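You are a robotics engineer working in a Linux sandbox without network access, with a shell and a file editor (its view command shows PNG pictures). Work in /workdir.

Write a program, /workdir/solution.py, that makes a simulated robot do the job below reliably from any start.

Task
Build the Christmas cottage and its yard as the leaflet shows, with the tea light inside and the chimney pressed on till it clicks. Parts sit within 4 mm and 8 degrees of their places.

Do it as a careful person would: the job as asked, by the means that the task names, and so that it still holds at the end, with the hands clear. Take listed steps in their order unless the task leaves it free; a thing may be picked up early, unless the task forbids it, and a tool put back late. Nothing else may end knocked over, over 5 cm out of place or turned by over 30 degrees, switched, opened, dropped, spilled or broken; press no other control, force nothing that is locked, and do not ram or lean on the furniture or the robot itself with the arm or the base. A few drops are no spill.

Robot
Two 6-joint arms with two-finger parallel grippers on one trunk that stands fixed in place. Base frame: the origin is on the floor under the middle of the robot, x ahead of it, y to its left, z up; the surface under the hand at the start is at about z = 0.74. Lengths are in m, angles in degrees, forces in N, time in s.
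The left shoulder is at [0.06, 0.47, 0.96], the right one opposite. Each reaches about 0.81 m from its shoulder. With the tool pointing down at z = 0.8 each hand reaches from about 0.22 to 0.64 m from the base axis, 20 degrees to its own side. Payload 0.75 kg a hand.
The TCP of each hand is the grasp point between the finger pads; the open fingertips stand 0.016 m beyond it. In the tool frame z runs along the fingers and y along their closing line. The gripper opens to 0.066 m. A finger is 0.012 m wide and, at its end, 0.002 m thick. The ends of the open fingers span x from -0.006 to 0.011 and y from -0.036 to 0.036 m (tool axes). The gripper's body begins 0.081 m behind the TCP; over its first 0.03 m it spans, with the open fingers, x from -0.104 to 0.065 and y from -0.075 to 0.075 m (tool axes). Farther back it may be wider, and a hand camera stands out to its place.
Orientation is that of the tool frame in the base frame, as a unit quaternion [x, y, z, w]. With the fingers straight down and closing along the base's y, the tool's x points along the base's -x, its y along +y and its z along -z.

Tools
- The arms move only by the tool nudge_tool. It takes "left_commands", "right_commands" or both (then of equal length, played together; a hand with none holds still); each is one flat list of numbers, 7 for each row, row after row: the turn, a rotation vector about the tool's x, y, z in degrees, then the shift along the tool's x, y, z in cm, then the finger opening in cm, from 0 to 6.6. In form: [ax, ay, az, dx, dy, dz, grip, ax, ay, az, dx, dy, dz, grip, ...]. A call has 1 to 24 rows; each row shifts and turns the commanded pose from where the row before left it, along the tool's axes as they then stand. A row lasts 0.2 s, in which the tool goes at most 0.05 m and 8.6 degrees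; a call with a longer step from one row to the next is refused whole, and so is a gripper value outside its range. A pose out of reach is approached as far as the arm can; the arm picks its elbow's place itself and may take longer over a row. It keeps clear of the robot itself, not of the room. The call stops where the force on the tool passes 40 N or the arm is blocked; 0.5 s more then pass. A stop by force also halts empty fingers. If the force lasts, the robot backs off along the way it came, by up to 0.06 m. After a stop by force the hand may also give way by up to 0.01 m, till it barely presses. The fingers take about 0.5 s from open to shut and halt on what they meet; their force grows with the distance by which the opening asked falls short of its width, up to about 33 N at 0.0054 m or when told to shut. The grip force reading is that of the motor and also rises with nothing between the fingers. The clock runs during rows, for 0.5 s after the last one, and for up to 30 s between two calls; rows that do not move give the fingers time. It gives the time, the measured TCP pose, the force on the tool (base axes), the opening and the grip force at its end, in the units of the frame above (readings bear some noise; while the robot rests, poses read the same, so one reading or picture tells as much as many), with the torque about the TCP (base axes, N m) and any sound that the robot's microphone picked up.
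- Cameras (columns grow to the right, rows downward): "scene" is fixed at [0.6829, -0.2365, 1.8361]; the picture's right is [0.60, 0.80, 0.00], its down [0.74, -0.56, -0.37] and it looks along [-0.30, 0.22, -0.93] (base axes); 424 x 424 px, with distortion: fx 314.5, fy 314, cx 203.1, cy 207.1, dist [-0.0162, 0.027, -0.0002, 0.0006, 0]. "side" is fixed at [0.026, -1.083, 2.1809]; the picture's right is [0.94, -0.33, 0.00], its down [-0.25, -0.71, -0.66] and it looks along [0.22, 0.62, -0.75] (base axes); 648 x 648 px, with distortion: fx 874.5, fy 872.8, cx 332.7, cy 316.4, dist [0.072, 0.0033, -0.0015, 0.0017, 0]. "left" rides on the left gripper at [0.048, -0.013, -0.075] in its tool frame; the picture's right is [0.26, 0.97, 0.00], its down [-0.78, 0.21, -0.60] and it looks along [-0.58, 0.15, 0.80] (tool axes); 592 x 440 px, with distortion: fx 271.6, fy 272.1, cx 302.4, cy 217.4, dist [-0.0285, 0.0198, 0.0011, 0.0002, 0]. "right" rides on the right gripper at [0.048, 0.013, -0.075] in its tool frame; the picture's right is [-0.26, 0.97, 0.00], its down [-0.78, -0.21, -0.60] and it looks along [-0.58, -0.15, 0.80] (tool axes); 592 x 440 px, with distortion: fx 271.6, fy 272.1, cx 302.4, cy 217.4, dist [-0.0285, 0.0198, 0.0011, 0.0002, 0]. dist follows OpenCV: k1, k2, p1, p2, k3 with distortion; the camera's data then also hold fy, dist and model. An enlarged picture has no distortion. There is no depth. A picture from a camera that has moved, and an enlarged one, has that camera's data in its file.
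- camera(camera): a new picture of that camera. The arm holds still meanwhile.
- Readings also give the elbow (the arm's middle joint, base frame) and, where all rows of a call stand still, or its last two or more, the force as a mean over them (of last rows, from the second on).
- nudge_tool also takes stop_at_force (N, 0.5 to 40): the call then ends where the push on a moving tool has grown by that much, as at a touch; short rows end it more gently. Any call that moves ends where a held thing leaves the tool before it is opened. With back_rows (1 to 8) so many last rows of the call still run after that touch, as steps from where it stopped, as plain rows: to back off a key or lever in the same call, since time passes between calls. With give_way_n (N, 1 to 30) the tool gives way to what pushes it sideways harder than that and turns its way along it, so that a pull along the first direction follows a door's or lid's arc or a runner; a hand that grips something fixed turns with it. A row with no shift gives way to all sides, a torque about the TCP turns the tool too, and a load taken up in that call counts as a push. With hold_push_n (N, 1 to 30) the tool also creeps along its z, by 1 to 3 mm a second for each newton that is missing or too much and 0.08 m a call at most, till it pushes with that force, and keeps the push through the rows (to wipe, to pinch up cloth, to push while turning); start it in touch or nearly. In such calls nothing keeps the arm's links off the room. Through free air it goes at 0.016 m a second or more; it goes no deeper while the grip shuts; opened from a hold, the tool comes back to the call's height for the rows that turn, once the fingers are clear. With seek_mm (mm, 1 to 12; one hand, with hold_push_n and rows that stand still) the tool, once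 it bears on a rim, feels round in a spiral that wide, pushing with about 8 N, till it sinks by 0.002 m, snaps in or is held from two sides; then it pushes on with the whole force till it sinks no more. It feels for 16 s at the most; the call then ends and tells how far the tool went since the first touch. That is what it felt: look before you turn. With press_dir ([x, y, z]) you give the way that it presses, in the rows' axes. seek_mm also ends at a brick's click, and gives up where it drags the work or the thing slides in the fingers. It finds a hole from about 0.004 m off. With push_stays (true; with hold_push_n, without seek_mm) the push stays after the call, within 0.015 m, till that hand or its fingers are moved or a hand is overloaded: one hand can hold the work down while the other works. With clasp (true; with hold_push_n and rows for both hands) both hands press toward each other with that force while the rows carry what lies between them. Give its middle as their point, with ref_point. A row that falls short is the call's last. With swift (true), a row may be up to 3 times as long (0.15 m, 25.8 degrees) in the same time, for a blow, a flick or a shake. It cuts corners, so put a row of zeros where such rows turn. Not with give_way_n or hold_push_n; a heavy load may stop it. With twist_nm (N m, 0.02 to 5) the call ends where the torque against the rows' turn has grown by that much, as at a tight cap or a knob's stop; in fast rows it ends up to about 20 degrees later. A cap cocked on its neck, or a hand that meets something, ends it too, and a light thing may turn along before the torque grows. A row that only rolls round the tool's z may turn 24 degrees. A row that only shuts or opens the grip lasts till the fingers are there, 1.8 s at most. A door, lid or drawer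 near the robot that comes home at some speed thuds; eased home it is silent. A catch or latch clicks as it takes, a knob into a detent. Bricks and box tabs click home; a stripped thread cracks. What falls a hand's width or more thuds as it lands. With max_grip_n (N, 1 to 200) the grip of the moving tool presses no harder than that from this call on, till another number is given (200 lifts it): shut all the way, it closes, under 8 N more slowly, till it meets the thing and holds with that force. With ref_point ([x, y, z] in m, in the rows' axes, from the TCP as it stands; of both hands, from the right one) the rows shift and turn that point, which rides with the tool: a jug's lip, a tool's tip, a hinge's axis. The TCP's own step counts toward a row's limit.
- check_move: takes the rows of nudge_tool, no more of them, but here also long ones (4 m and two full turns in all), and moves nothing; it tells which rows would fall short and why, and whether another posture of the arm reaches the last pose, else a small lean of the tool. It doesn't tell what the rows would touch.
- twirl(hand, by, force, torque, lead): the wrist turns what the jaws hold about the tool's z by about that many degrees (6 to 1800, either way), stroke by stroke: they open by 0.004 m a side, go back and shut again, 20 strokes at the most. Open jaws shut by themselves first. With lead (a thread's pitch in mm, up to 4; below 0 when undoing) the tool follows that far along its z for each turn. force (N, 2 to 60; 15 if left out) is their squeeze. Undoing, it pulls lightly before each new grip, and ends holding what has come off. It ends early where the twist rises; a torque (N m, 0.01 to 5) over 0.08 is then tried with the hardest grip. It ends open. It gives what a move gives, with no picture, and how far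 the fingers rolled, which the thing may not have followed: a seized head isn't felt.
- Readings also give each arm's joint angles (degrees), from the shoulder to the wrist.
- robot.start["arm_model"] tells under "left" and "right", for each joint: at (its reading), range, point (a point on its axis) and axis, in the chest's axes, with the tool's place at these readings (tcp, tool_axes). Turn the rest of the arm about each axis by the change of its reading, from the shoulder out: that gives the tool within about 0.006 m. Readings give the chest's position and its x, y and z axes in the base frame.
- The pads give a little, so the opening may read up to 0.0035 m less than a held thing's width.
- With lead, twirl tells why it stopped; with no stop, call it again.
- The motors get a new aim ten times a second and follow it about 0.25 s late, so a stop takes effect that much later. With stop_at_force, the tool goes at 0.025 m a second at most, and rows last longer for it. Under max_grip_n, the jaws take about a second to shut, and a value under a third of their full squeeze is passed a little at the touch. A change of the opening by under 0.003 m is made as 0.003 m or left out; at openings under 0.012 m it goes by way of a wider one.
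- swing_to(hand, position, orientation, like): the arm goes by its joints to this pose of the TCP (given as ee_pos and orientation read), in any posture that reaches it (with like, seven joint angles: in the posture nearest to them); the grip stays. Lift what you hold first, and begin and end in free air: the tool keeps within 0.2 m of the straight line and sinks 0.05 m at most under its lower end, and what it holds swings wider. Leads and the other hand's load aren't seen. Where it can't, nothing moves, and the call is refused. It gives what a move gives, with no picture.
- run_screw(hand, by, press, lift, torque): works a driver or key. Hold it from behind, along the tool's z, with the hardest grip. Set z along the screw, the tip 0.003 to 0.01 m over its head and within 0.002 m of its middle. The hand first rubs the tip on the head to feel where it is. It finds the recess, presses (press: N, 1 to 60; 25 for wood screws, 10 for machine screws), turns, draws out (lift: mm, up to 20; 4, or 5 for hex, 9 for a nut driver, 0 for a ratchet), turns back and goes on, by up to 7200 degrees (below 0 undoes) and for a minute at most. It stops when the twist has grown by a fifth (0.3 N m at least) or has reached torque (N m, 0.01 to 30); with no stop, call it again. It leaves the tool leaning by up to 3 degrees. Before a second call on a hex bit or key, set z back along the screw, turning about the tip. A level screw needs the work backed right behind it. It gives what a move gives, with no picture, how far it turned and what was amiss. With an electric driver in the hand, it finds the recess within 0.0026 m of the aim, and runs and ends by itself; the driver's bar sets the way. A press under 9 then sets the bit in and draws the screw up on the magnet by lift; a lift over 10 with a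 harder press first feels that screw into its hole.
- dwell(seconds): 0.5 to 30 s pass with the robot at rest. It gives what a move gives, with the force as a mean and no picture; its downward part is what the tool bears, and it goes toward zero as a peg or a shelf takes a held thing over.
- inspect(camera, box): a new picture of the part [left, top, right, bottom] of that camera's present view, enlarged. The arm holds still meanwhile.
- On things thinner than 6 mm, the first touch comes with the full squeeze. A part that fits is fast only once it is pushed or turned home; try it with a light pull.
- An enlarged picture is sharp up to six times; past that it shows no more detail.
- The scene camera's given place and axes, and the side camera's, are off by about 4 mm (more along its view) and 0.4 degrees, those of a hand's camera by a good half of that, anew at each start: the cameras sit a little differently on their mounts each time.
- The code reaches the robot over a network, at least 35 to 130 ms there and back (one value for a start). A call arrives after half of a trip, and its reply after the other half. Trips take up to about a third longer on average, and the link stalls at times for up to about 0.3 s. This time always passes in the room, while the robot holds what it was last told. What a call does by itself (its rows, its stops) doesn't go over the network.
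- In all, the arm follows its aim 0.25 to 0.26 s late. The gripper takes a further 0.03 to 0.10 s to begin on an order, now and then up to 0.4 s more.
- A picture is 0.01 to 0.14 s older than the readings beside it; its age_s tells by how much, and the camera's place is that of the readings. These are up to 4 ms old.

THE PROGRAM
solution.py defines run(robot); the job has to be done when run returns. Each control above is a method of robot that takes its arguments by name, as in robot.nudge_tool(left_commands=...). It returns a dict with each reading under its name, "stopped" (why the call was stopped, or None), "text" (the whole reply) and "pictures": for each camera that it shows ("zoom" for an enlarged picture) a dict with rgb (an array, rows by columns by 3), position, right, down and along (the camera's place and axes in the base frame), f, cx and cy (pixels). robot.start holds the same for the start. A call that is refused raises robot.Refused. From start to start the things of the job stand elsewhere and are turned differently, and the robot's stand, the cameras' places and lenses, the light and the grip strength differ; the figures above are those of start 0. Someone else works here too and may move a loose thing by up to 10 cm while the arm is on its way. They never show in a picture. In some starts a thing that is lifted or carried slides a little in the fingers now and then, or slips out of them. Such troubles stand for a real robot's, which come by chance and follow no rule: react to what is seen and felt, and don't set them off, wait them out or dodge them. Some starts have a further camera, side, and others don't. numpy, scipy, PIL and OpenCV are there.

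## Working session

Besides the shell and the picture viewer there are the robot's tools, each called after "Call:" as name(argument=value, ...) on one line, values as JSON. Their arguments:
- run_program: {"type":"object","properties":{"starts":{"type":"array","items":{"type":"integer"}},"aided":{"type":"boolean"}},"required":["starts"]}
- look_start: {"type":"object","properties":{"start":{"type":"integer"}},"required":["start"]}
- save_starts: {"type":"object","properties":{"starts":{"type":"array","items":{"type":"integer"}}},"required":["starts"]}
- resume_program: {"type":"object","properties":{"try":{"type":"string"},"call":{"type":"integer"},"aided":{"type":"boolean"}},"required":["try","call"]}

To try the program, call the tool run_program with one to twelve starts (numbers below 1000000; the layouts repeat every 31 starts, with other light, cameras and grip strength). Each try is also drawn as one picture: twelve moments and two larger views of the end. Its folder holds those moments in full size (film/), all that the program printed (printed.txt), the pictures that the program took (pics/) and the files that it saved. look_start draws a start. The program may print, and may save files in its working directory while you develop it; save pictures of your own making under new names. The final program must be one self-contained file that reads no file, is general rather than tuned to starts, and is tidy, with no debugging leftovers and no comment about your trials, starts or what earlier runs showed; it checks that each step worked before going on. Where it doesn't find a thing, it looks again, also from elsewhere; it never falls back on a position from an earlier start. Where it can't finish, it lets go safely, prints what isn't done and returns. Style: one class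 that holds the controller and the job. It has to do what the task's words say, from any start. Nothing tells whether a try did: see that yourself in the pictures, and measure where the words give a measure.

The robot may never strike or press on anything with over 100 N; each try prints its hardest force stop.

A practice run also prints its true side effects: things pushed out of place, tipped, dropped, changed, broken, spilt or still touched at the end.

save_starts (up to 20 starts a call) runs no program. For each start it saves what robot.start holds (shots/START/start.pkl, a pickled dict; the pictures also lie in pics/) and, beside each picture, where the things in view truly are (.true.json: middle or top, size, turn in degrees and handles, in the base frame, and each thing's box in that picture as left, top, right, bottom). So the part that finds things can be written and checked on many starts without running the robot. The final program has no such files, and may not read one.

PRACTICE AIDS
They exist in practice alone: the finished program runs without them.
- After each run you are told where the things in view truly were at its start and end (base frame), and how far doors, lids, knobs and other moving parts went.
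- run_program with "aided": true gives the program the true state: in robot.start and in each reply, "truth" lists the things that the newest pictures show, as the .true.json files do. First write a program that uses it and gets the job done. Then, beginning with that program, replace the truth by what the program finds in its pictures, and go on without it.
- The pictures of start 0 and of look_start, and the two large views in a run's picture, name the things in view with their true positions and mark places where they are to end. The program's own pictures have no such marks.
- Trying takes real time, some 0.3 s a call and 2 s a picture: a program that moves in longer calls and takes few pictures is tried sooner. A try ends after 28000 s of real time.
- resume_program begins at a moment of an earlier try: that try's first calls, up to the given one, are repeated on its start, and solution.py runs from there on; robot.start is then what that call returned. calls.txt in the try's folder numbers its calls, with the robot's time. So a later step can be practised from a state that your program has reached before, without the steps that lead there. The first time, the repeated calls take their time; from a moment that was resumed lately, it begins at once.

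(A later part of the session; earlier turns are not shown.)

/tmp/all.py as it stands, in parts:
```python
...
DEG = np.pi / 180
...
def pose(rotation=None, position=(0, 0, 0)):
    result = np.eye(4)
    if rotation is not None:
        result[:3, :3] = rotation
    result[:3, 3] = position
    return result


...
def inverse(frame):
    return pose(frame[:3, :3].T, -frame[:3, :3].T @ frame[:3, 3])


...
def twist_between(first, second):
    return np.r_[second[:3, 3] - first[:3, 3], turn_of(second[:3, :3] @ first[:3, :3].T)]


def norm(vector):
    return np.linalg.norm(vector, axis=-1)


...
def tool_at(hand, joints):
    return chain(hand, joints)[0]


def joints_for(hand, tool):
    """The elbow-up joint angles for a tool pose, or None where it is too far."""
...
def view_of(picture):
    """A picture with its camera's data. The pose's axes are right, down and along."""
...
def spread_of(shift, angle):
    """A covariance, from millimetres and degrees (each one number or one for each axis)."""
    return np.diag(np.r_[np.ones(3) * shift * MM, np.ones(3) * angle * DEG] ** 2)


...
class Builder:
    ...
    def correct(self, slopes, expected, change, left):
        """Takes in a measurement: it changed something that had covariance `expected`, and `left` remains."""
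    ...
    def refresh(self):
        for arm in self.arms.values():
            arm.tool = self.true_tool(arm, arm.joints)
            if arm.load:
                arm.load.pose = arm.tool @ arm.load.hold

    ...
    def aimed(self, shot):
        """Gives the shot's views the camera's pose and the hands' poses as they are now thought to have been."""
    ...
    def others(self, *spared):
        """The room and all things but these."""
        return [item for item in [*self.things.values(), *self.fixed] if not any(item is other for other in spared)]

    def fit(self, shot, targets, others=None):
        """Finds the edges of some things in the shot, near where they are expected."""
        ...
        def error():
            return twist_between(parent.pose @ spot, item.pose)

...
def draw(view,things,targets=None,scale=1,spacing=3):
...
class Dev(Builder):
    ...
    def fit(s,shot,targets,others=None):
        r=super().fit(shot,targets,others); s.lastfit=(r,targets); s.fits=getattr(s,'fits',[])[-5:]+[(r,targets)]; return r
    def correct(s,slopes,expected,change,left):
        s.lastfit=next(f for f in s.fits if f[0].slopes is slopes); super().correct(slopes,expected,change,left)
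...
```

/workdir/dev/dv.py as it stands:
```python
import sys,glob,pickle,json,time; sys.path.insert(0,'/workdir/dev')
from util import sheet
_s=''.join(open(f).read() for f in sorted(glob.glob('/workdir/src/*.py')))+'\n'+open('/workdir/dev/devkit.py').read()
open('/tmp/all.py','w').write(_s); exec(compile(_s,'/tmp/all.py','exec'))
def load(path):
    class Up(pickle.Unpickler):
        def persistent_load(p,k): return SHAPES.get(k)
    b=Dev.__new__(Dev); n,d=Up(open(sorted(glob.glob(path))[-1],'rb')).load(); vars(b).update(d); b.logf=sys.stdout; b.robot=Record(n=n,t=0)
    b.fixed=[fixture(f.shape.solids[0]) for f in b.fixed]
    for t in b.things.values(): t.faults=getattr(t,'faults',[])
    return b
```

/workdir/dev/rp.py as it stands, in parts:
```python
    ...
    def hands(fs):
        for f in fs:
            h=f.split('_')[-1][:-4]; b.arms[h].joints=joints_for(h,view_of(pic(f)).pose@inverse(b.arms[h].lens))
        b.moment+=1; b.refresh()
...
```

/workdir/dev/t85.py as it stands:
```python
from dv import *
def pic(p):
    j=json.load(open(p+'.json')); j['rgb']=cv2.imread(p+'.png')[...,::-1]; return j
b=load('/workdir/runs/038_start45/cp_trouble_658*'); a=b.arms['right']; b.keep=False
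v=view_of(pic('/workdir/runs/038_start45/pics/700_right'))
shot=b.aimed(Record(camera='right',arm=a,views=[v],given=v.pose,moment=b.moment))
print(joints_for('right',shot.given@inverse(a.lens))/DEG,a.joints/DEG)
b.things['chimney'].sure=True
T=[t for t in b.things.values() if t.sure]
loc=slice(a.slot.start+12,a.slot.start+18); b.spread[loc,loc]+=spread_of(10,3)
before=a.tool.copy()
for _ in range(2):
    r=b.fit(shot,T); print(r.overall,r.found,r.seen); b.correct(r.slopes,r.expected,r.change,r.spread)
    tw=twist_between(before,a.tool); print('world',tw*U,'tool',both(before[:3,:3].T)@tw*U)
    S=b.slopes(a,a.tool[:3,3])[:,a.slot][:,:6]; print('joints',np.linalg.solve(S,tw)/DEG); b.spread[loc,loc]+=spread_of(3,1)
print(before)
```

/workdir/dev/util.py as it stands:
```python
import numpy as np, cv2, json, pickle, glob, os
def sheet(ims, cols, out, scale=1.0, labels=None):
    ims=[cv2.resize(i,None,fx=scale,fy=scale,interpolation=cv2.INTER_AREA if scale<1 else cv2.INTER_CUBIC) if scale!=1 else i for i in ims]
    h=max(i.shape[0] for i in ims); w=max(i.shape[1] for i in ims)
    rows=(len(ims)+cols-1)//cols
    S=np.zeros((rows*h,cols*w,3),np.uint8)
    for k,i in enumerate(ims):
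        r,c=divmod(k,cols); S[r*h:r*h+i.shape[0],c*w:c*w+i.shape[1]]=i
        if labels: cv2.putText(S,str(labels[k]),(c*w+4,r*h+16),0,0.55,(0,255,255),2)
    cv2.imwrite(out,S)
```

View /workdir/runs/038_start45/film.png

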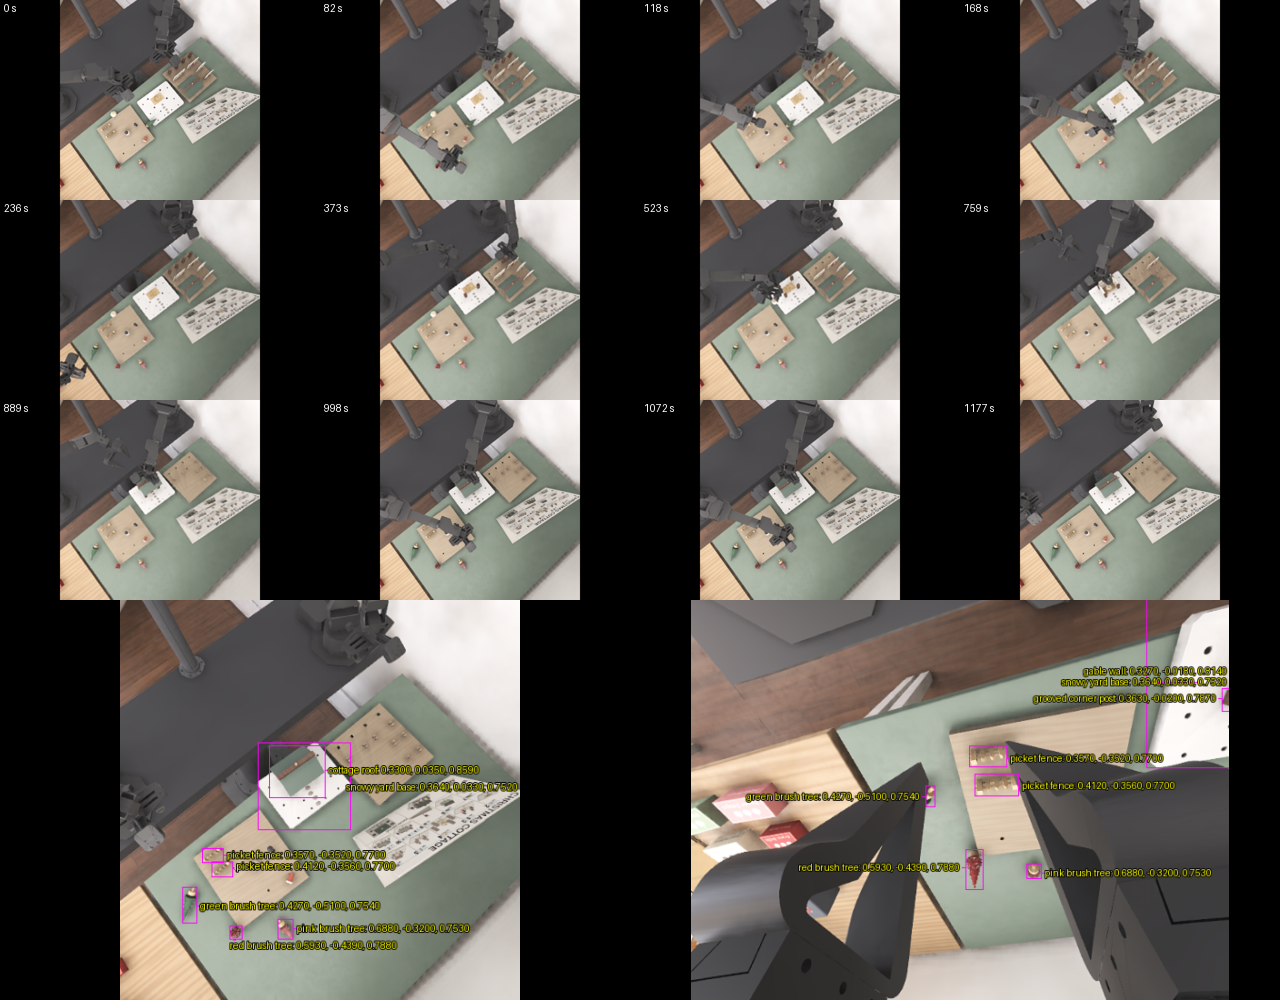

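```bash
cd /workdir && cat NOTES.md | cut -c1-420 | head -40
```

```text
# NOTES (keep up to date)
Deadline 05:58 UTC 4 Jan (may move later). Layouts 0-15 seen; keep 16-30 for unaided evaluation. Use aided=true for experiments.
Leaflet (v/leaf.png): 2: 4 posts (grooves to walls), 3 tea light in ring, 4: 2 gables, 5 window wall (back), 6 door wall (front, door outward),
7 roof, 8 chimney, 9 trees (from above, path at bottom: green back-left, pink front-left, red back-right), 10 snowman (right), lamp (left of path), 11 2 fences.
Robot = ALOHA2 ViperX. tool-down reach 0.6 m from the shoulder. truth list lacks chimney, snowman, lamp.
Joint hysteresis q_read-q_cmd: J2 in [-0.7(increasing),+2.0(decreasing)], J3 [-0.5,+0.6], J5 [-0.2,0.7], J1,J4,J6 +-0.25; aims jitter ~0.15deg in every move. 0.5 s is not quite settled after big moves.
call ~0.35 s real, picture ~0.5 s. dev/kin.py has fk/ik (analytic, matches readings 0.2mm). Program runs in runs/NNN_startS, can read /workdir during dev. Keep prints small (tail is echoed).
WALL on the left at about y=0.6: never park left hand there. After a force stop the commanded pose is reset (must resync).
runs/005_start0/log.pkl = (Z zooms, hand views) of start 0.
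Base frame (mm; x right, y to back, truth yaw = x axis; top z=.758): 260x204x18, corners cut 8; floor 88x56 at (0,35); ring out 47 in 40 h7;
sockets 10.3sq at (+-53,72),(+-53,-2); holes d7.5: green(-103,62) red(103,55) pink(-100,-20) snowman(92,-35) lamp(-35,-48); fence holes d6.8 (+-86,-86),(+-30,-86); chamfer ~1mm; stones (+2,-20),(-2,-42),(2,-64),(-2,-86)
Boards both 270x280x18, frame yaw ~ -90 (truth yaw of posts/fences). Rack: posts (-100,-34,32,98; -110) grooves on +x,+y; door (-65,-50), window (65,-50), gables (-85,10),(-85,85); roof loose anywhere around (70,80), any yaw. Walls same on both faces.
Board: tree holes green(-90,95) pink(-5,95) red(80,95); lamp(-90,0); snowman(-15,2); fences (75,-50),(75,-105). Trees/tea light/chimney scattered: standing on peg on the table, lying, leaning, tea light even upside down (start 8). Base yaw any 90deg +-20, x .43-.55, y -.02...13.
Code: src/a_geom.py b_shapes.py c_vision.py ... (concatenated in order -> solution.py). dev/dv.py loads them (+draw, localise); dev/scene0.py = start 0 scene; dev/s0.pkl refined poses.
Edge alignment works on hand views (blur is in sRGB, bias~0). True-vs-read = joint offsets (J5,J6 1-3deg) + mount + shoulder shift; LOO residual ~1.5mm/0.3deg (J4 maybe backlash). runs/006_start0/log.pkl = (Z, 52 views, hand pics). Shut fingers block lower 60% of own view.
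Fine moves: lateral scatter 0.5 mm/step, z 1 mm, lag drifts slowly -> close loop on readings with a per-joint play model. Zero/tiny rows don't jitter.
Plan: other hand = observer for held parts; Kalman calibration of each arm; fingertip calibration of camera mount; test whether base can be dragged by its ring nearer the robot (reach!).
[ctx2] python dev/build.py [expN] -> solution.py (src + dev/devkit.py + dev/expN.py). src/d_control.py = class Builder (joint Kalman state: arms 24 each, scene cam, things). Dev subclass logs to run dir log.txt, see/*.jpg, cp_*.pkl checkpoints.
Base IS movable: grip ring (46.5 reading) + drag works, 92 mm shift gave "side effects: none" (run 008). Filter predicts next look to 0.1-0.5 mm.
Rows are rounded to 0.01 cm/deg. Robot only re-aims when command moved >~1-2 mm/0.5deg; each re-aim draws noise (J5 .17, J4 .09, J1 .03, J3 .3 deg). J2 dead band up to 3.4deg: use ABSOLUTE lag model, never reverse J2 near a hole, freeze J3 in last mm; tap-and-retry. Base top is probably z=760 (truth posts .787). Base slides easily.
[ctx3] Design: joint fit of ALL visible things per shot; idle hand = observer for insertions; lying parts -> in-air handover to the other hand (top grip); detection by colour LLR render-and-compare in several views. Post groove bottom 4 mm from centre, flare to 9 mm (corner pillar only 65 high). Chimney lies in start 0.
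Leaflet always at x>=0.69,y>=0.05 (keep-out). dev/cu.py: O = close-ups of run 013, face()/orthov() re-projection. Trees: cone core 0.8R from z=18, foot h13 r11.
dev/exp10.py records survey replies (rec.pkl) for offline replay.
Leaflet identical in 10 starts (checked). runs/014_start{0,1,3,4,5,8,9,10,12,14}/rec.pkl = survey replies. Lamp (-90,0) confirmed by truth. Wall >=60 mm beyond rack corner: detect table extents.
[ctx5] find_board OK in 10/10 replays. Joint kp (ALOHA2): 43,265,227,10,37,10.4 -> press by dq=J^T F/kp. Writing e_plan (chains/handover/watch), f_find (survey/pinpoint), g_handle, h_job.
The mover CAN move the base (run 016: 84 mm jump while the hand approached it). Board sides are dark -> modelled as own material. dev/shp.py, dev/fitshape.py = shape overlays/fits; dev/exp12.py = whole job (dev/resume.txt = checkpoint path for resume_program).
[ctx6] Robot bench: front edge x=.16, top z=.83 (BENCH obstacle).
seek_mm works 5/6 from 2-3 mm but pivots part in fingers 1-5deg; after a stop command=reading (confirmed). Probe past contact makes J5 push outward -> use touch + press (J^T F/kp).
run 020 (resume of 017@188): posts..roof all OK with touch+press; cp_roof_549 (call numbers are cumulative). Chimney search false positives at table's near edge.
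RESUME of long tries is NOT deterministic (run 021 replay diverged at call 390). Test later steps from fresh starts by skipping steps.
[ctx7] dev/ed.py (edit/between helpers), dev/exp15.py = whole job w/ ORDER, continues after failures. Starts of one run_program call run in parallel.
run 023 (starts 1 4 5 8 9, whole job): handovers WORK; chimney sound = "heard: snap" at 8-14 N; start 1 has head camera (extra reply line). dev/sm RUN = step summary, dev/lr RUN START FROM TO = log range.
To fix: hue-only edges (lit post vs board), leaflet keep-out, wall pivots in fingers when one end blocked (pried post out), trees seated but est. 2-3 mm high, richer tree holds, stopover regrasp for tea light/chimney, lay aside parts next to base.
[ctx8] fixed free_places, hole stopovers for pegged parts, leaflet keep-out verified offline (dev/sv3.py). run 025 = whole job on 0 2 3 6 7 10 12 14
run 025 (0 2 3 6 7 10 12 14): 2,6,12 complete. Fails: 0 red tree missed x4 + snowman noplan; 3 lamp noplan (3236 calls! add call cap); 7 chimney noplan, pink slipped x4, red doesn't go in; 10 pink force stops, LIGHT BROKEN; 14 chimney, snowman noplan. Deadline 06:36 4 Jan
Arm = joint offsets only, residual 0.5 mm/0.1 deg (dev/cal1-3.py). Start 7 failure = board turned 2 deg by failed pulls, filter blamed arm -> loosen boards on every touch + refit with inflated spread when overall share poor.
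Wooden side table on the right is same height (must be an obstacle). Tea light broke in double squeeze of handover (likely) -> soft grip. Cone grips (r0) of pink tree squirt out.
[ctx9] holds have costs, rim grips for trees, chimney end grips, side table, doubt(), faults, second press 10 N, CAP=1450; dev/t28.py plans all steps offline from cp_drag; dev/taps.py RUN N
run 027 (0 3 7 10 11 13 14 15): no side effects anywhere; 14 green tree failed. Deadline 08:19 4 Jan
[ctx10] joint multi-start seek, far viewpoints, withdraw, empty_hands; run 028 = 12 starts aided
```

```bash
cd /workdir/dev; export OMP_NUM_THREADS=1 OPENBLAS_NUM_THREADS=1; ls ../runs/038_start45/pics | head -3; cat > t86.py <<'EOF'
from dv import *
import copy
def pic(p):
    j=json.load(open(p)); j['rgb']=cv2.imread(p[:-4]+'png')[...,::-1]; return j
last=[]
for p in sorted(glob.glob('/workdir/runs/038_start45/pics/*_right.json')):
    b=load('/workdir/runs/038_start45/cp_trouble_658*'); a=b.arms['right']; b.keep=False
    v=view_of(pic(p)); a.joints=joints_for('right',v.pose@inverse(a.lens)); a.error[12:18]=0; b.refresh()
    if any(norm(a.joints-l)<.2 for l in last): continue
    last.append(a.joints)
    shot=b.aimed(Record(camera='right',arm=a,views=[v],given=v.pose,moment=b.moment)); v.hands=v.hands[-2:]
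    k=int(p.split('/')[-1][:3]); T=[b.things[n] for n in ('board','rack','snowman','lamp','fence 1','fence 2')+('base',)*(k>140)]
    loc=slice(a.slot.start+12,a.slot.start+18); before=a.tool.copy()
    for s in (spread_of(8,2),spread_of(3,1)):
        b.spread[loc,loc]+=s; r=b.fit(shot,T); b.correct(r.slopes,r.expected,r.change,r.spread)
    print(k,(a.joints/DEG).round(),'%.2f/%d'%(r.overall,r.seen.sum()),(twist_between(before,a.tool)*U).round(1))
EOF
python t86.py
```

```text
000_left.json
000_left.png
000_right.json
0 [51. 14. 75. -0. 92. 51.] 0.93/197 [ 0.6  0.7 -0.1 -0.1 -0.  -0.3]
12 [ 38. -24. 121.  -2.  71.  11.] 0.79/292 [ 0.9  0.9  0.   0.1  0.1 -0.2]
20 [ 43.   9.  97.   2.  81. -12.] 0.90/235 [ 0.8  1.2 -1.3 -0.1 -0.1 -0.4]
23 [ 44.  34.  79. -10.  53.  36.] 0.96/142 [ 0.4  0.3 -0.9 -0.1  0.1 -0.1]
27 [ 31.  46.  52.  10.  82. -60.] 0.94/143 [ 0.5 -0.7 -0.  -0.1 -0.  -0.1]
33 [14. 48. 61.  4. 55. -2.] 0.95/78 [-0.2  0.  -0.1  0.   0.  -0.1]
36 [ 26.  57.  50. -29.  62.  68.] 0.91/57 [-1.1 -0.1 -0.3  0.1 -0.2 -0.1]
43 [  1.  23.  98.  10.  44. -19.] 0.90/85 [-3.5  1.2 -1.5 -0.3 -1.1 -0.4]
47 [ -11.   43.   63.   24.   84. -106.] 0.90/134 [-0.6  0.  -1.3  0.   0.6 -0.1]
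54 [  18.   16.  119.   26.   61. -132.] 0.86/92 [ 0.   0.4 -0.5  0.1  0.  -0.2]
61 [ 40.  28.  97.  -4.  79. 162.] 0.84/90 [ 0.5  0.  -1.1 -0.2  0.3 -0.2]
69 [ 16.  47.  63.  25.  70. -83.] 0.95/146 [ 0.2 -1.5 -0.4  0.   0.1 -0.1]
74 [28. 50. 54. -1. 74. 28.] 0.94/94 [-0.3  0.3 -2.2 -0.5 -1.  -0.4]
82 [ 33.  54.  49.   7.  77. 128.] 0.91/205 [ 0.4 -0.6 -1.1 -0.1  0.1 -0.1]
95 [ -19.   46.   85.   34.   98. -151.] 0.70/123 [-4.5  5.  -1.9  0.1 -0.1 -0.9]
106 [-20.   3. 136.  35.  36. -77.] 0.87/89 [-0.7  2.8 -1.1 -0.2  0.1 -0.2]
110 [ -22.   31.   91.   17.   80. -148.] 0.83/108 [-1.3  0.9 -0.3  0.1  0.2 -0.1]
132 [ 52.  50.  56.  13.  67. -40.] 0.71/32 [-0.   0.2  0.2 -0.   0.1  0. ]
143 [ 58.  42.  68.  12.  60. -35.] 0.65/14 [ 0.4 -0.1 -0.1 -0.  -0.1 -0.2]
162 [  23.   38.   69.   33.   92. -118.] 0.91/204 [ 0.4  0.3 -0.9 -0.1  0.1 -0.2]
199 [ 82.  27.  86. -31.  55.  71.] 0.95/226 [ 1.5  0.2 -0.2  0.  -0.  -0.3]
236 [ 78.   9. 117. -22.  30.  39.] 0.88/143 [ 1.6  2.3 -2.1 -0.2 -0.1 -0.2]
281 [  32.   16.  127.   71.   50. -128.] 0.70/188 [ 0.9  1.7 -0.   0.1  0.3 -0.3]
307 [ 56.  11. 143. -82.  37. 135.] 0.83/272 [ 0.5 -0.2 -0.4 -0.  -0.1 -0.2]
324 [ 60.  56.  45.   3.  84. 155.] 0.90/41 [ 0.9 -0.1 -1.  -0.  -0.1 -0.1]
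344 [ 60.  60.  37.   1.  92. 156.] 0.91/50 [ 0.8  0.2 -0.7 -0.  -0.3 -0.1]
365 [ 49.  13. 114.  61.  37. -87.] 0.92/102 [ 1.2  0.2 -0.3  0.2  0.   0. ]
409 [  28.   10.  117.   57.   60. -112.] 0.72/167 [ 1.3  6.2 10.2 -3.5  0.6 -1.1]
459 [ 99.  15. 103. -47.  61.  96.] 0.81/220 [ 0.8  0.8 -0.4  0.  -0.2 -0.3]
503 [ 84.  31.  83. -45.  64.  92.] 0.91/231 [ 0.8  0.7 -0.4  0.  -0.1 -0.3]
560 [ 86.  18. 103. -50.  50.  89.] 0.97/218 [ 1.5  0.1 -0.5  0.  -0.1 -0.3]
584 [26. 65. 28. -4. 92. 86.] 0.96/109 [12.  -9.5 -0.5  0.4  0.5 -0.9]
```

```bash
cd /workdir/dev; export OMP_NUM_THREADS=1 OPENBLAS_NUM_THREADS=1; cat >> t85.py <<'EOF'
b.aimed(shot); cv2.imwrite('/tmp/v.png',draw(v,b.others(),T,2))
print('given',shot.given[:3,3]*1e3,'fitted',v.pose[:3,3]*1e3,twist_between(shot.given,v.pose)*U)
print('tool reading->fitted',twist_between(tool_at('right',a.joints),a.tool)*U,'reading->est',twist_between(tool_at('right',a.joints),before)*U)
EOF
python t85.py | tail -2; cat ../runs/038_start45/pics/584_right.json; echo; cat ../runs/038_start45/pics/585_zoom.json;  echo; cat ../runs/038_start45/pics/695_right.json; ls ../runs/038_start45/film
```

```text
given [ 579.5 -175.4  900.1] fitted [ 592.14 -169.52  898.48] [12.64  5.88 -1.62 -0.86 -5.58 -1.44]
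tool reading->fitted [19.55 -1.26 -1.85 -0.9  -5.64 -1.31] reading->est [ 7.25  9.44 -1.12 -0.93 -5.87 -0.09]
{"position": [0.5776, -0.1719, 0.895], "right": [0.9618, 0.2675, -0.0585], "down": [0.2374, -0.7078, 0.6654], "along": [0.1365, -0.6539, -0.7442], "f": 271.6, "cx": 302.4, "cy": 217.4, "fy": 272.1, "dist": [-0.0285, 0.0198, 0.0011, 0.0002, 0], "model": "radial", "age_s": 0.031}
{"position": [0.5776, -0.1719, 0.895], "right": [0.9618, 0.2675, -0.0585], "down": [0.2373, -0.7078, 0.6654], "along": [0.1365, -0.6539, -0.7442], "f": 477.6, "cx": 322.5, "cy": 389.1, "age_s": 0.041}
{"position": [0.5105, -0.1949, 0.9095], "right": [0.2543, 0.967, 0.0184], "down": [0.7543, -0.2102, 0.6219], "along": [0.6053, -0.1443, -0.7828], "f": 271.6, "cx": 302.4, "cy": 217.4, "fy": 272.1, "dist": [-0.0285, 0.0198, 0.0011, 0.0002, 0], "model": "radial", "age_s": 0.024}00_0s.png
01_82s.png
02_118s.png
03_168s.png
04_236s.png
05_373s.png
06_523s.png
07_759s.png
08_889s.png
09_998s.png
10_1072s.png
11_1177s.png
```

View /tmp/v.png

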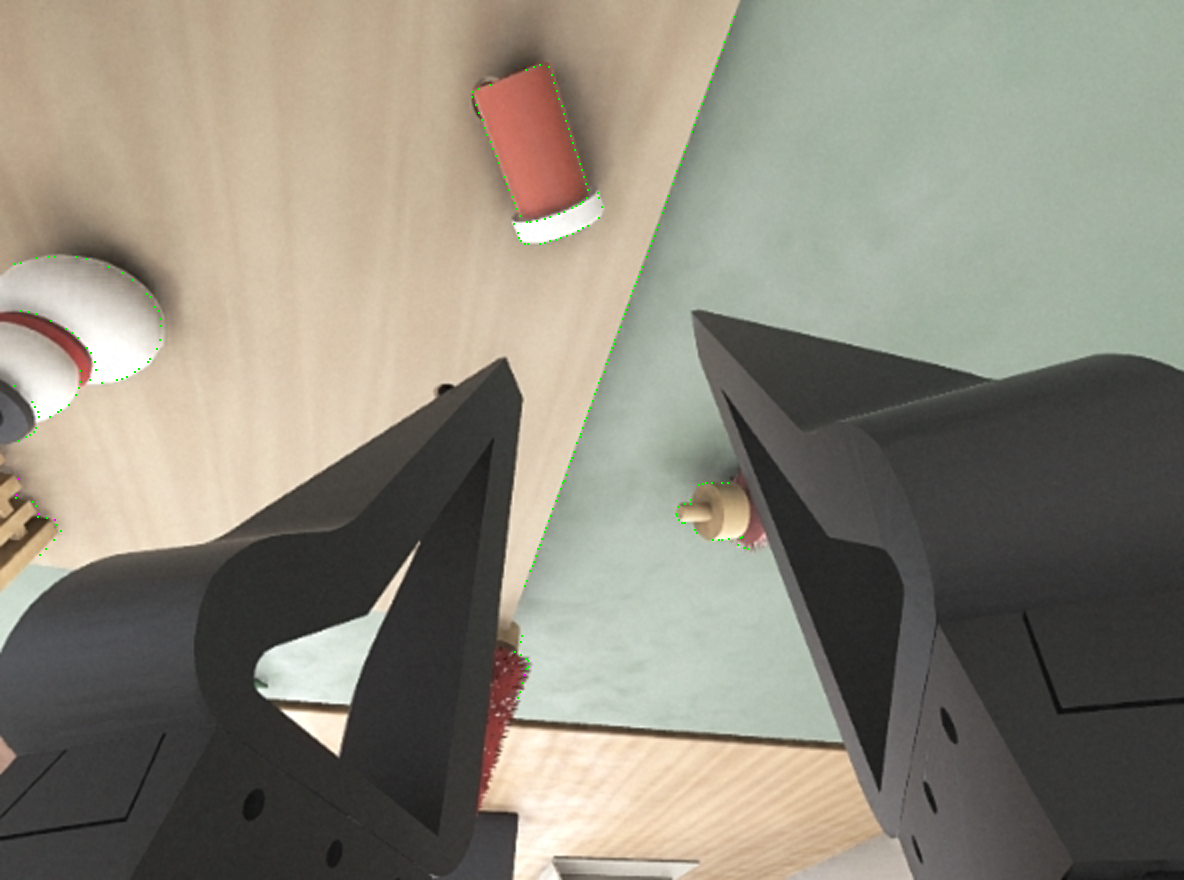

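```bash
cd /workdir && wc -l src/*.py && cat dev/build.py
```

```text
# NOTES (keep up to date)
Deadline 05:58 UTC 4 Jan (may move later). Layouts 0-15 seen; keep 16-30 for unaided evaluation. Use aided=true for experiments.
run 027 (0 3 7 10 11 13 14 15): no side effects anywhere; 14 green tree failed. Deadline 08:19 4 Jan
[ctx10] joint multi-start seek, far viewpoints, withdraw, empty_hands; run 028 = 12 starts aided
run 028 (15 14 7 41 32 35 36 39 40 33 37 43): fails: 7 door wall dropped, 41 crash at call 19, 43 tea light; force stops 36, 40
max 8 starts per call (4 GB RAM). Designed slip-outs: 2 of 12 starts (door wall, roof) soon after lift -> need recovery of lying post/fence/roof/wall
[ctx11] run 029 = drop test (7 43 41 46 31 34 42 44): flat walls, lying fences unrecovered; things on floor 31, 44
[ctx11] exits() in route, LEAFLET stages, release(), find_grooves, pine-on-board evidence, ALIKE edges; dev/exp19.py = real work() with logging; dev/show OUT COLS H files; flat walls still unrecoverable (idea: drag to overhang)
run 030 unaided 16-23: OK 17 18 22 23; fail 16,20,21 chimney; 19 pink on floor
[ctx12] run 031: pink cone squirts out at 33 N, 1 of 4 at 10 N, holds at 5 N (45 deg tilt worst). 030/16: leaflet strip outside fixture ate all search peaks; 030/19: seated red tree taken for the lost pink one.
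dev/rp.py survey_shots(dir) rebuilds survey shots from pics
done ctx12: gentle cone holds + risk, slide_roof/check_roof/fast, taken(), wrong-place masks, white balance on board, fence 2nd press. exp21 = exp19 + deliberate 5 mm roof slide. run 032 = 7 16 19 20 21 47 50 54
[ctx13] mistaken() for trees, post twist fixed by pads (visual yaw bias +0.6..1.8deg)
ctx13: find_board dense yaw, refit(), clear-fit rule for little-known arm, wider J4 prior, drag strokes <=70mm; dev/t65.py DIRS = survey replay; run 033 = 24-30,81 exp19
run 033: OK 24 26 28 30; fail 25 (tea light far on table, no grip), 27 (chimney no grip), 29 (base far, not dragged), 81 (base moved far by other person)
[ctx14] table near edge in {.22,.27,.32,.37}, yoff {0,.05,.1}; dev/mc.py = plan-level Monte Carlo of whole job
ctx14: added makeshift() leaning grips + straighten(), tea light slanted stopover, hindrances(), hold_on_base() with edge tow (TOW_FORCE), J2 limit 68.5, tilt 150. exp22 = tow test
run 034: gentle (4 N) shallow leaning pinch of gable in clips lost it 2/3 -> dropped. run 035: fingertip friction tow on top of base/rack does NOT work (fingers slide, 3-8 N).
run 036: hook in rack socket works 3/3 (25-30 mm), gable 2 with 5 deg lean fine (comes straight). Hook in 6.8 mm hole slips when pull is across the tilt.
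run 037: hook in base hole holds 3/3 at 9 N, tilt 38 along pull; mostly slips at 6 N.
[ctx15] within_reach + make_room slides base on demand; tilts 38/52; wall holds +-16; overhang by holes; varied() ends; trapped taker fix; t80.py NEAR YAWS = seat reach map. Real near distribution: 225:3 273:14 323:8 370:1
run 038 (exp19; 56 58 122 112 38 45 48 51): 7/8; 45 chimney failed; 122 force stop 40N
   143 src/a_geom.py
   260 src/b_shapes.py
   343 src/c_vision.py
   475 src/d_control.py
   315 src/e_plan.py
   278 src/f_find.py
   293 src/g_handle.py
   339 src/h_job.py
  2446 total
import sys,glob
src=''.join(open(f).read() for f in sorted(glob.glob('/workdir/src/*.py')))
if len(sys.argv)>1: src+='\n'+open('/workdir/dev/devkit.py').read()+'\n'+open('/workdir/dev/'+sys.argv[1]+'.py').read()
open('/workdir/solution.py','w').write(src.rstrip()+'\n')
compile(src,'solution.py','exec')
```

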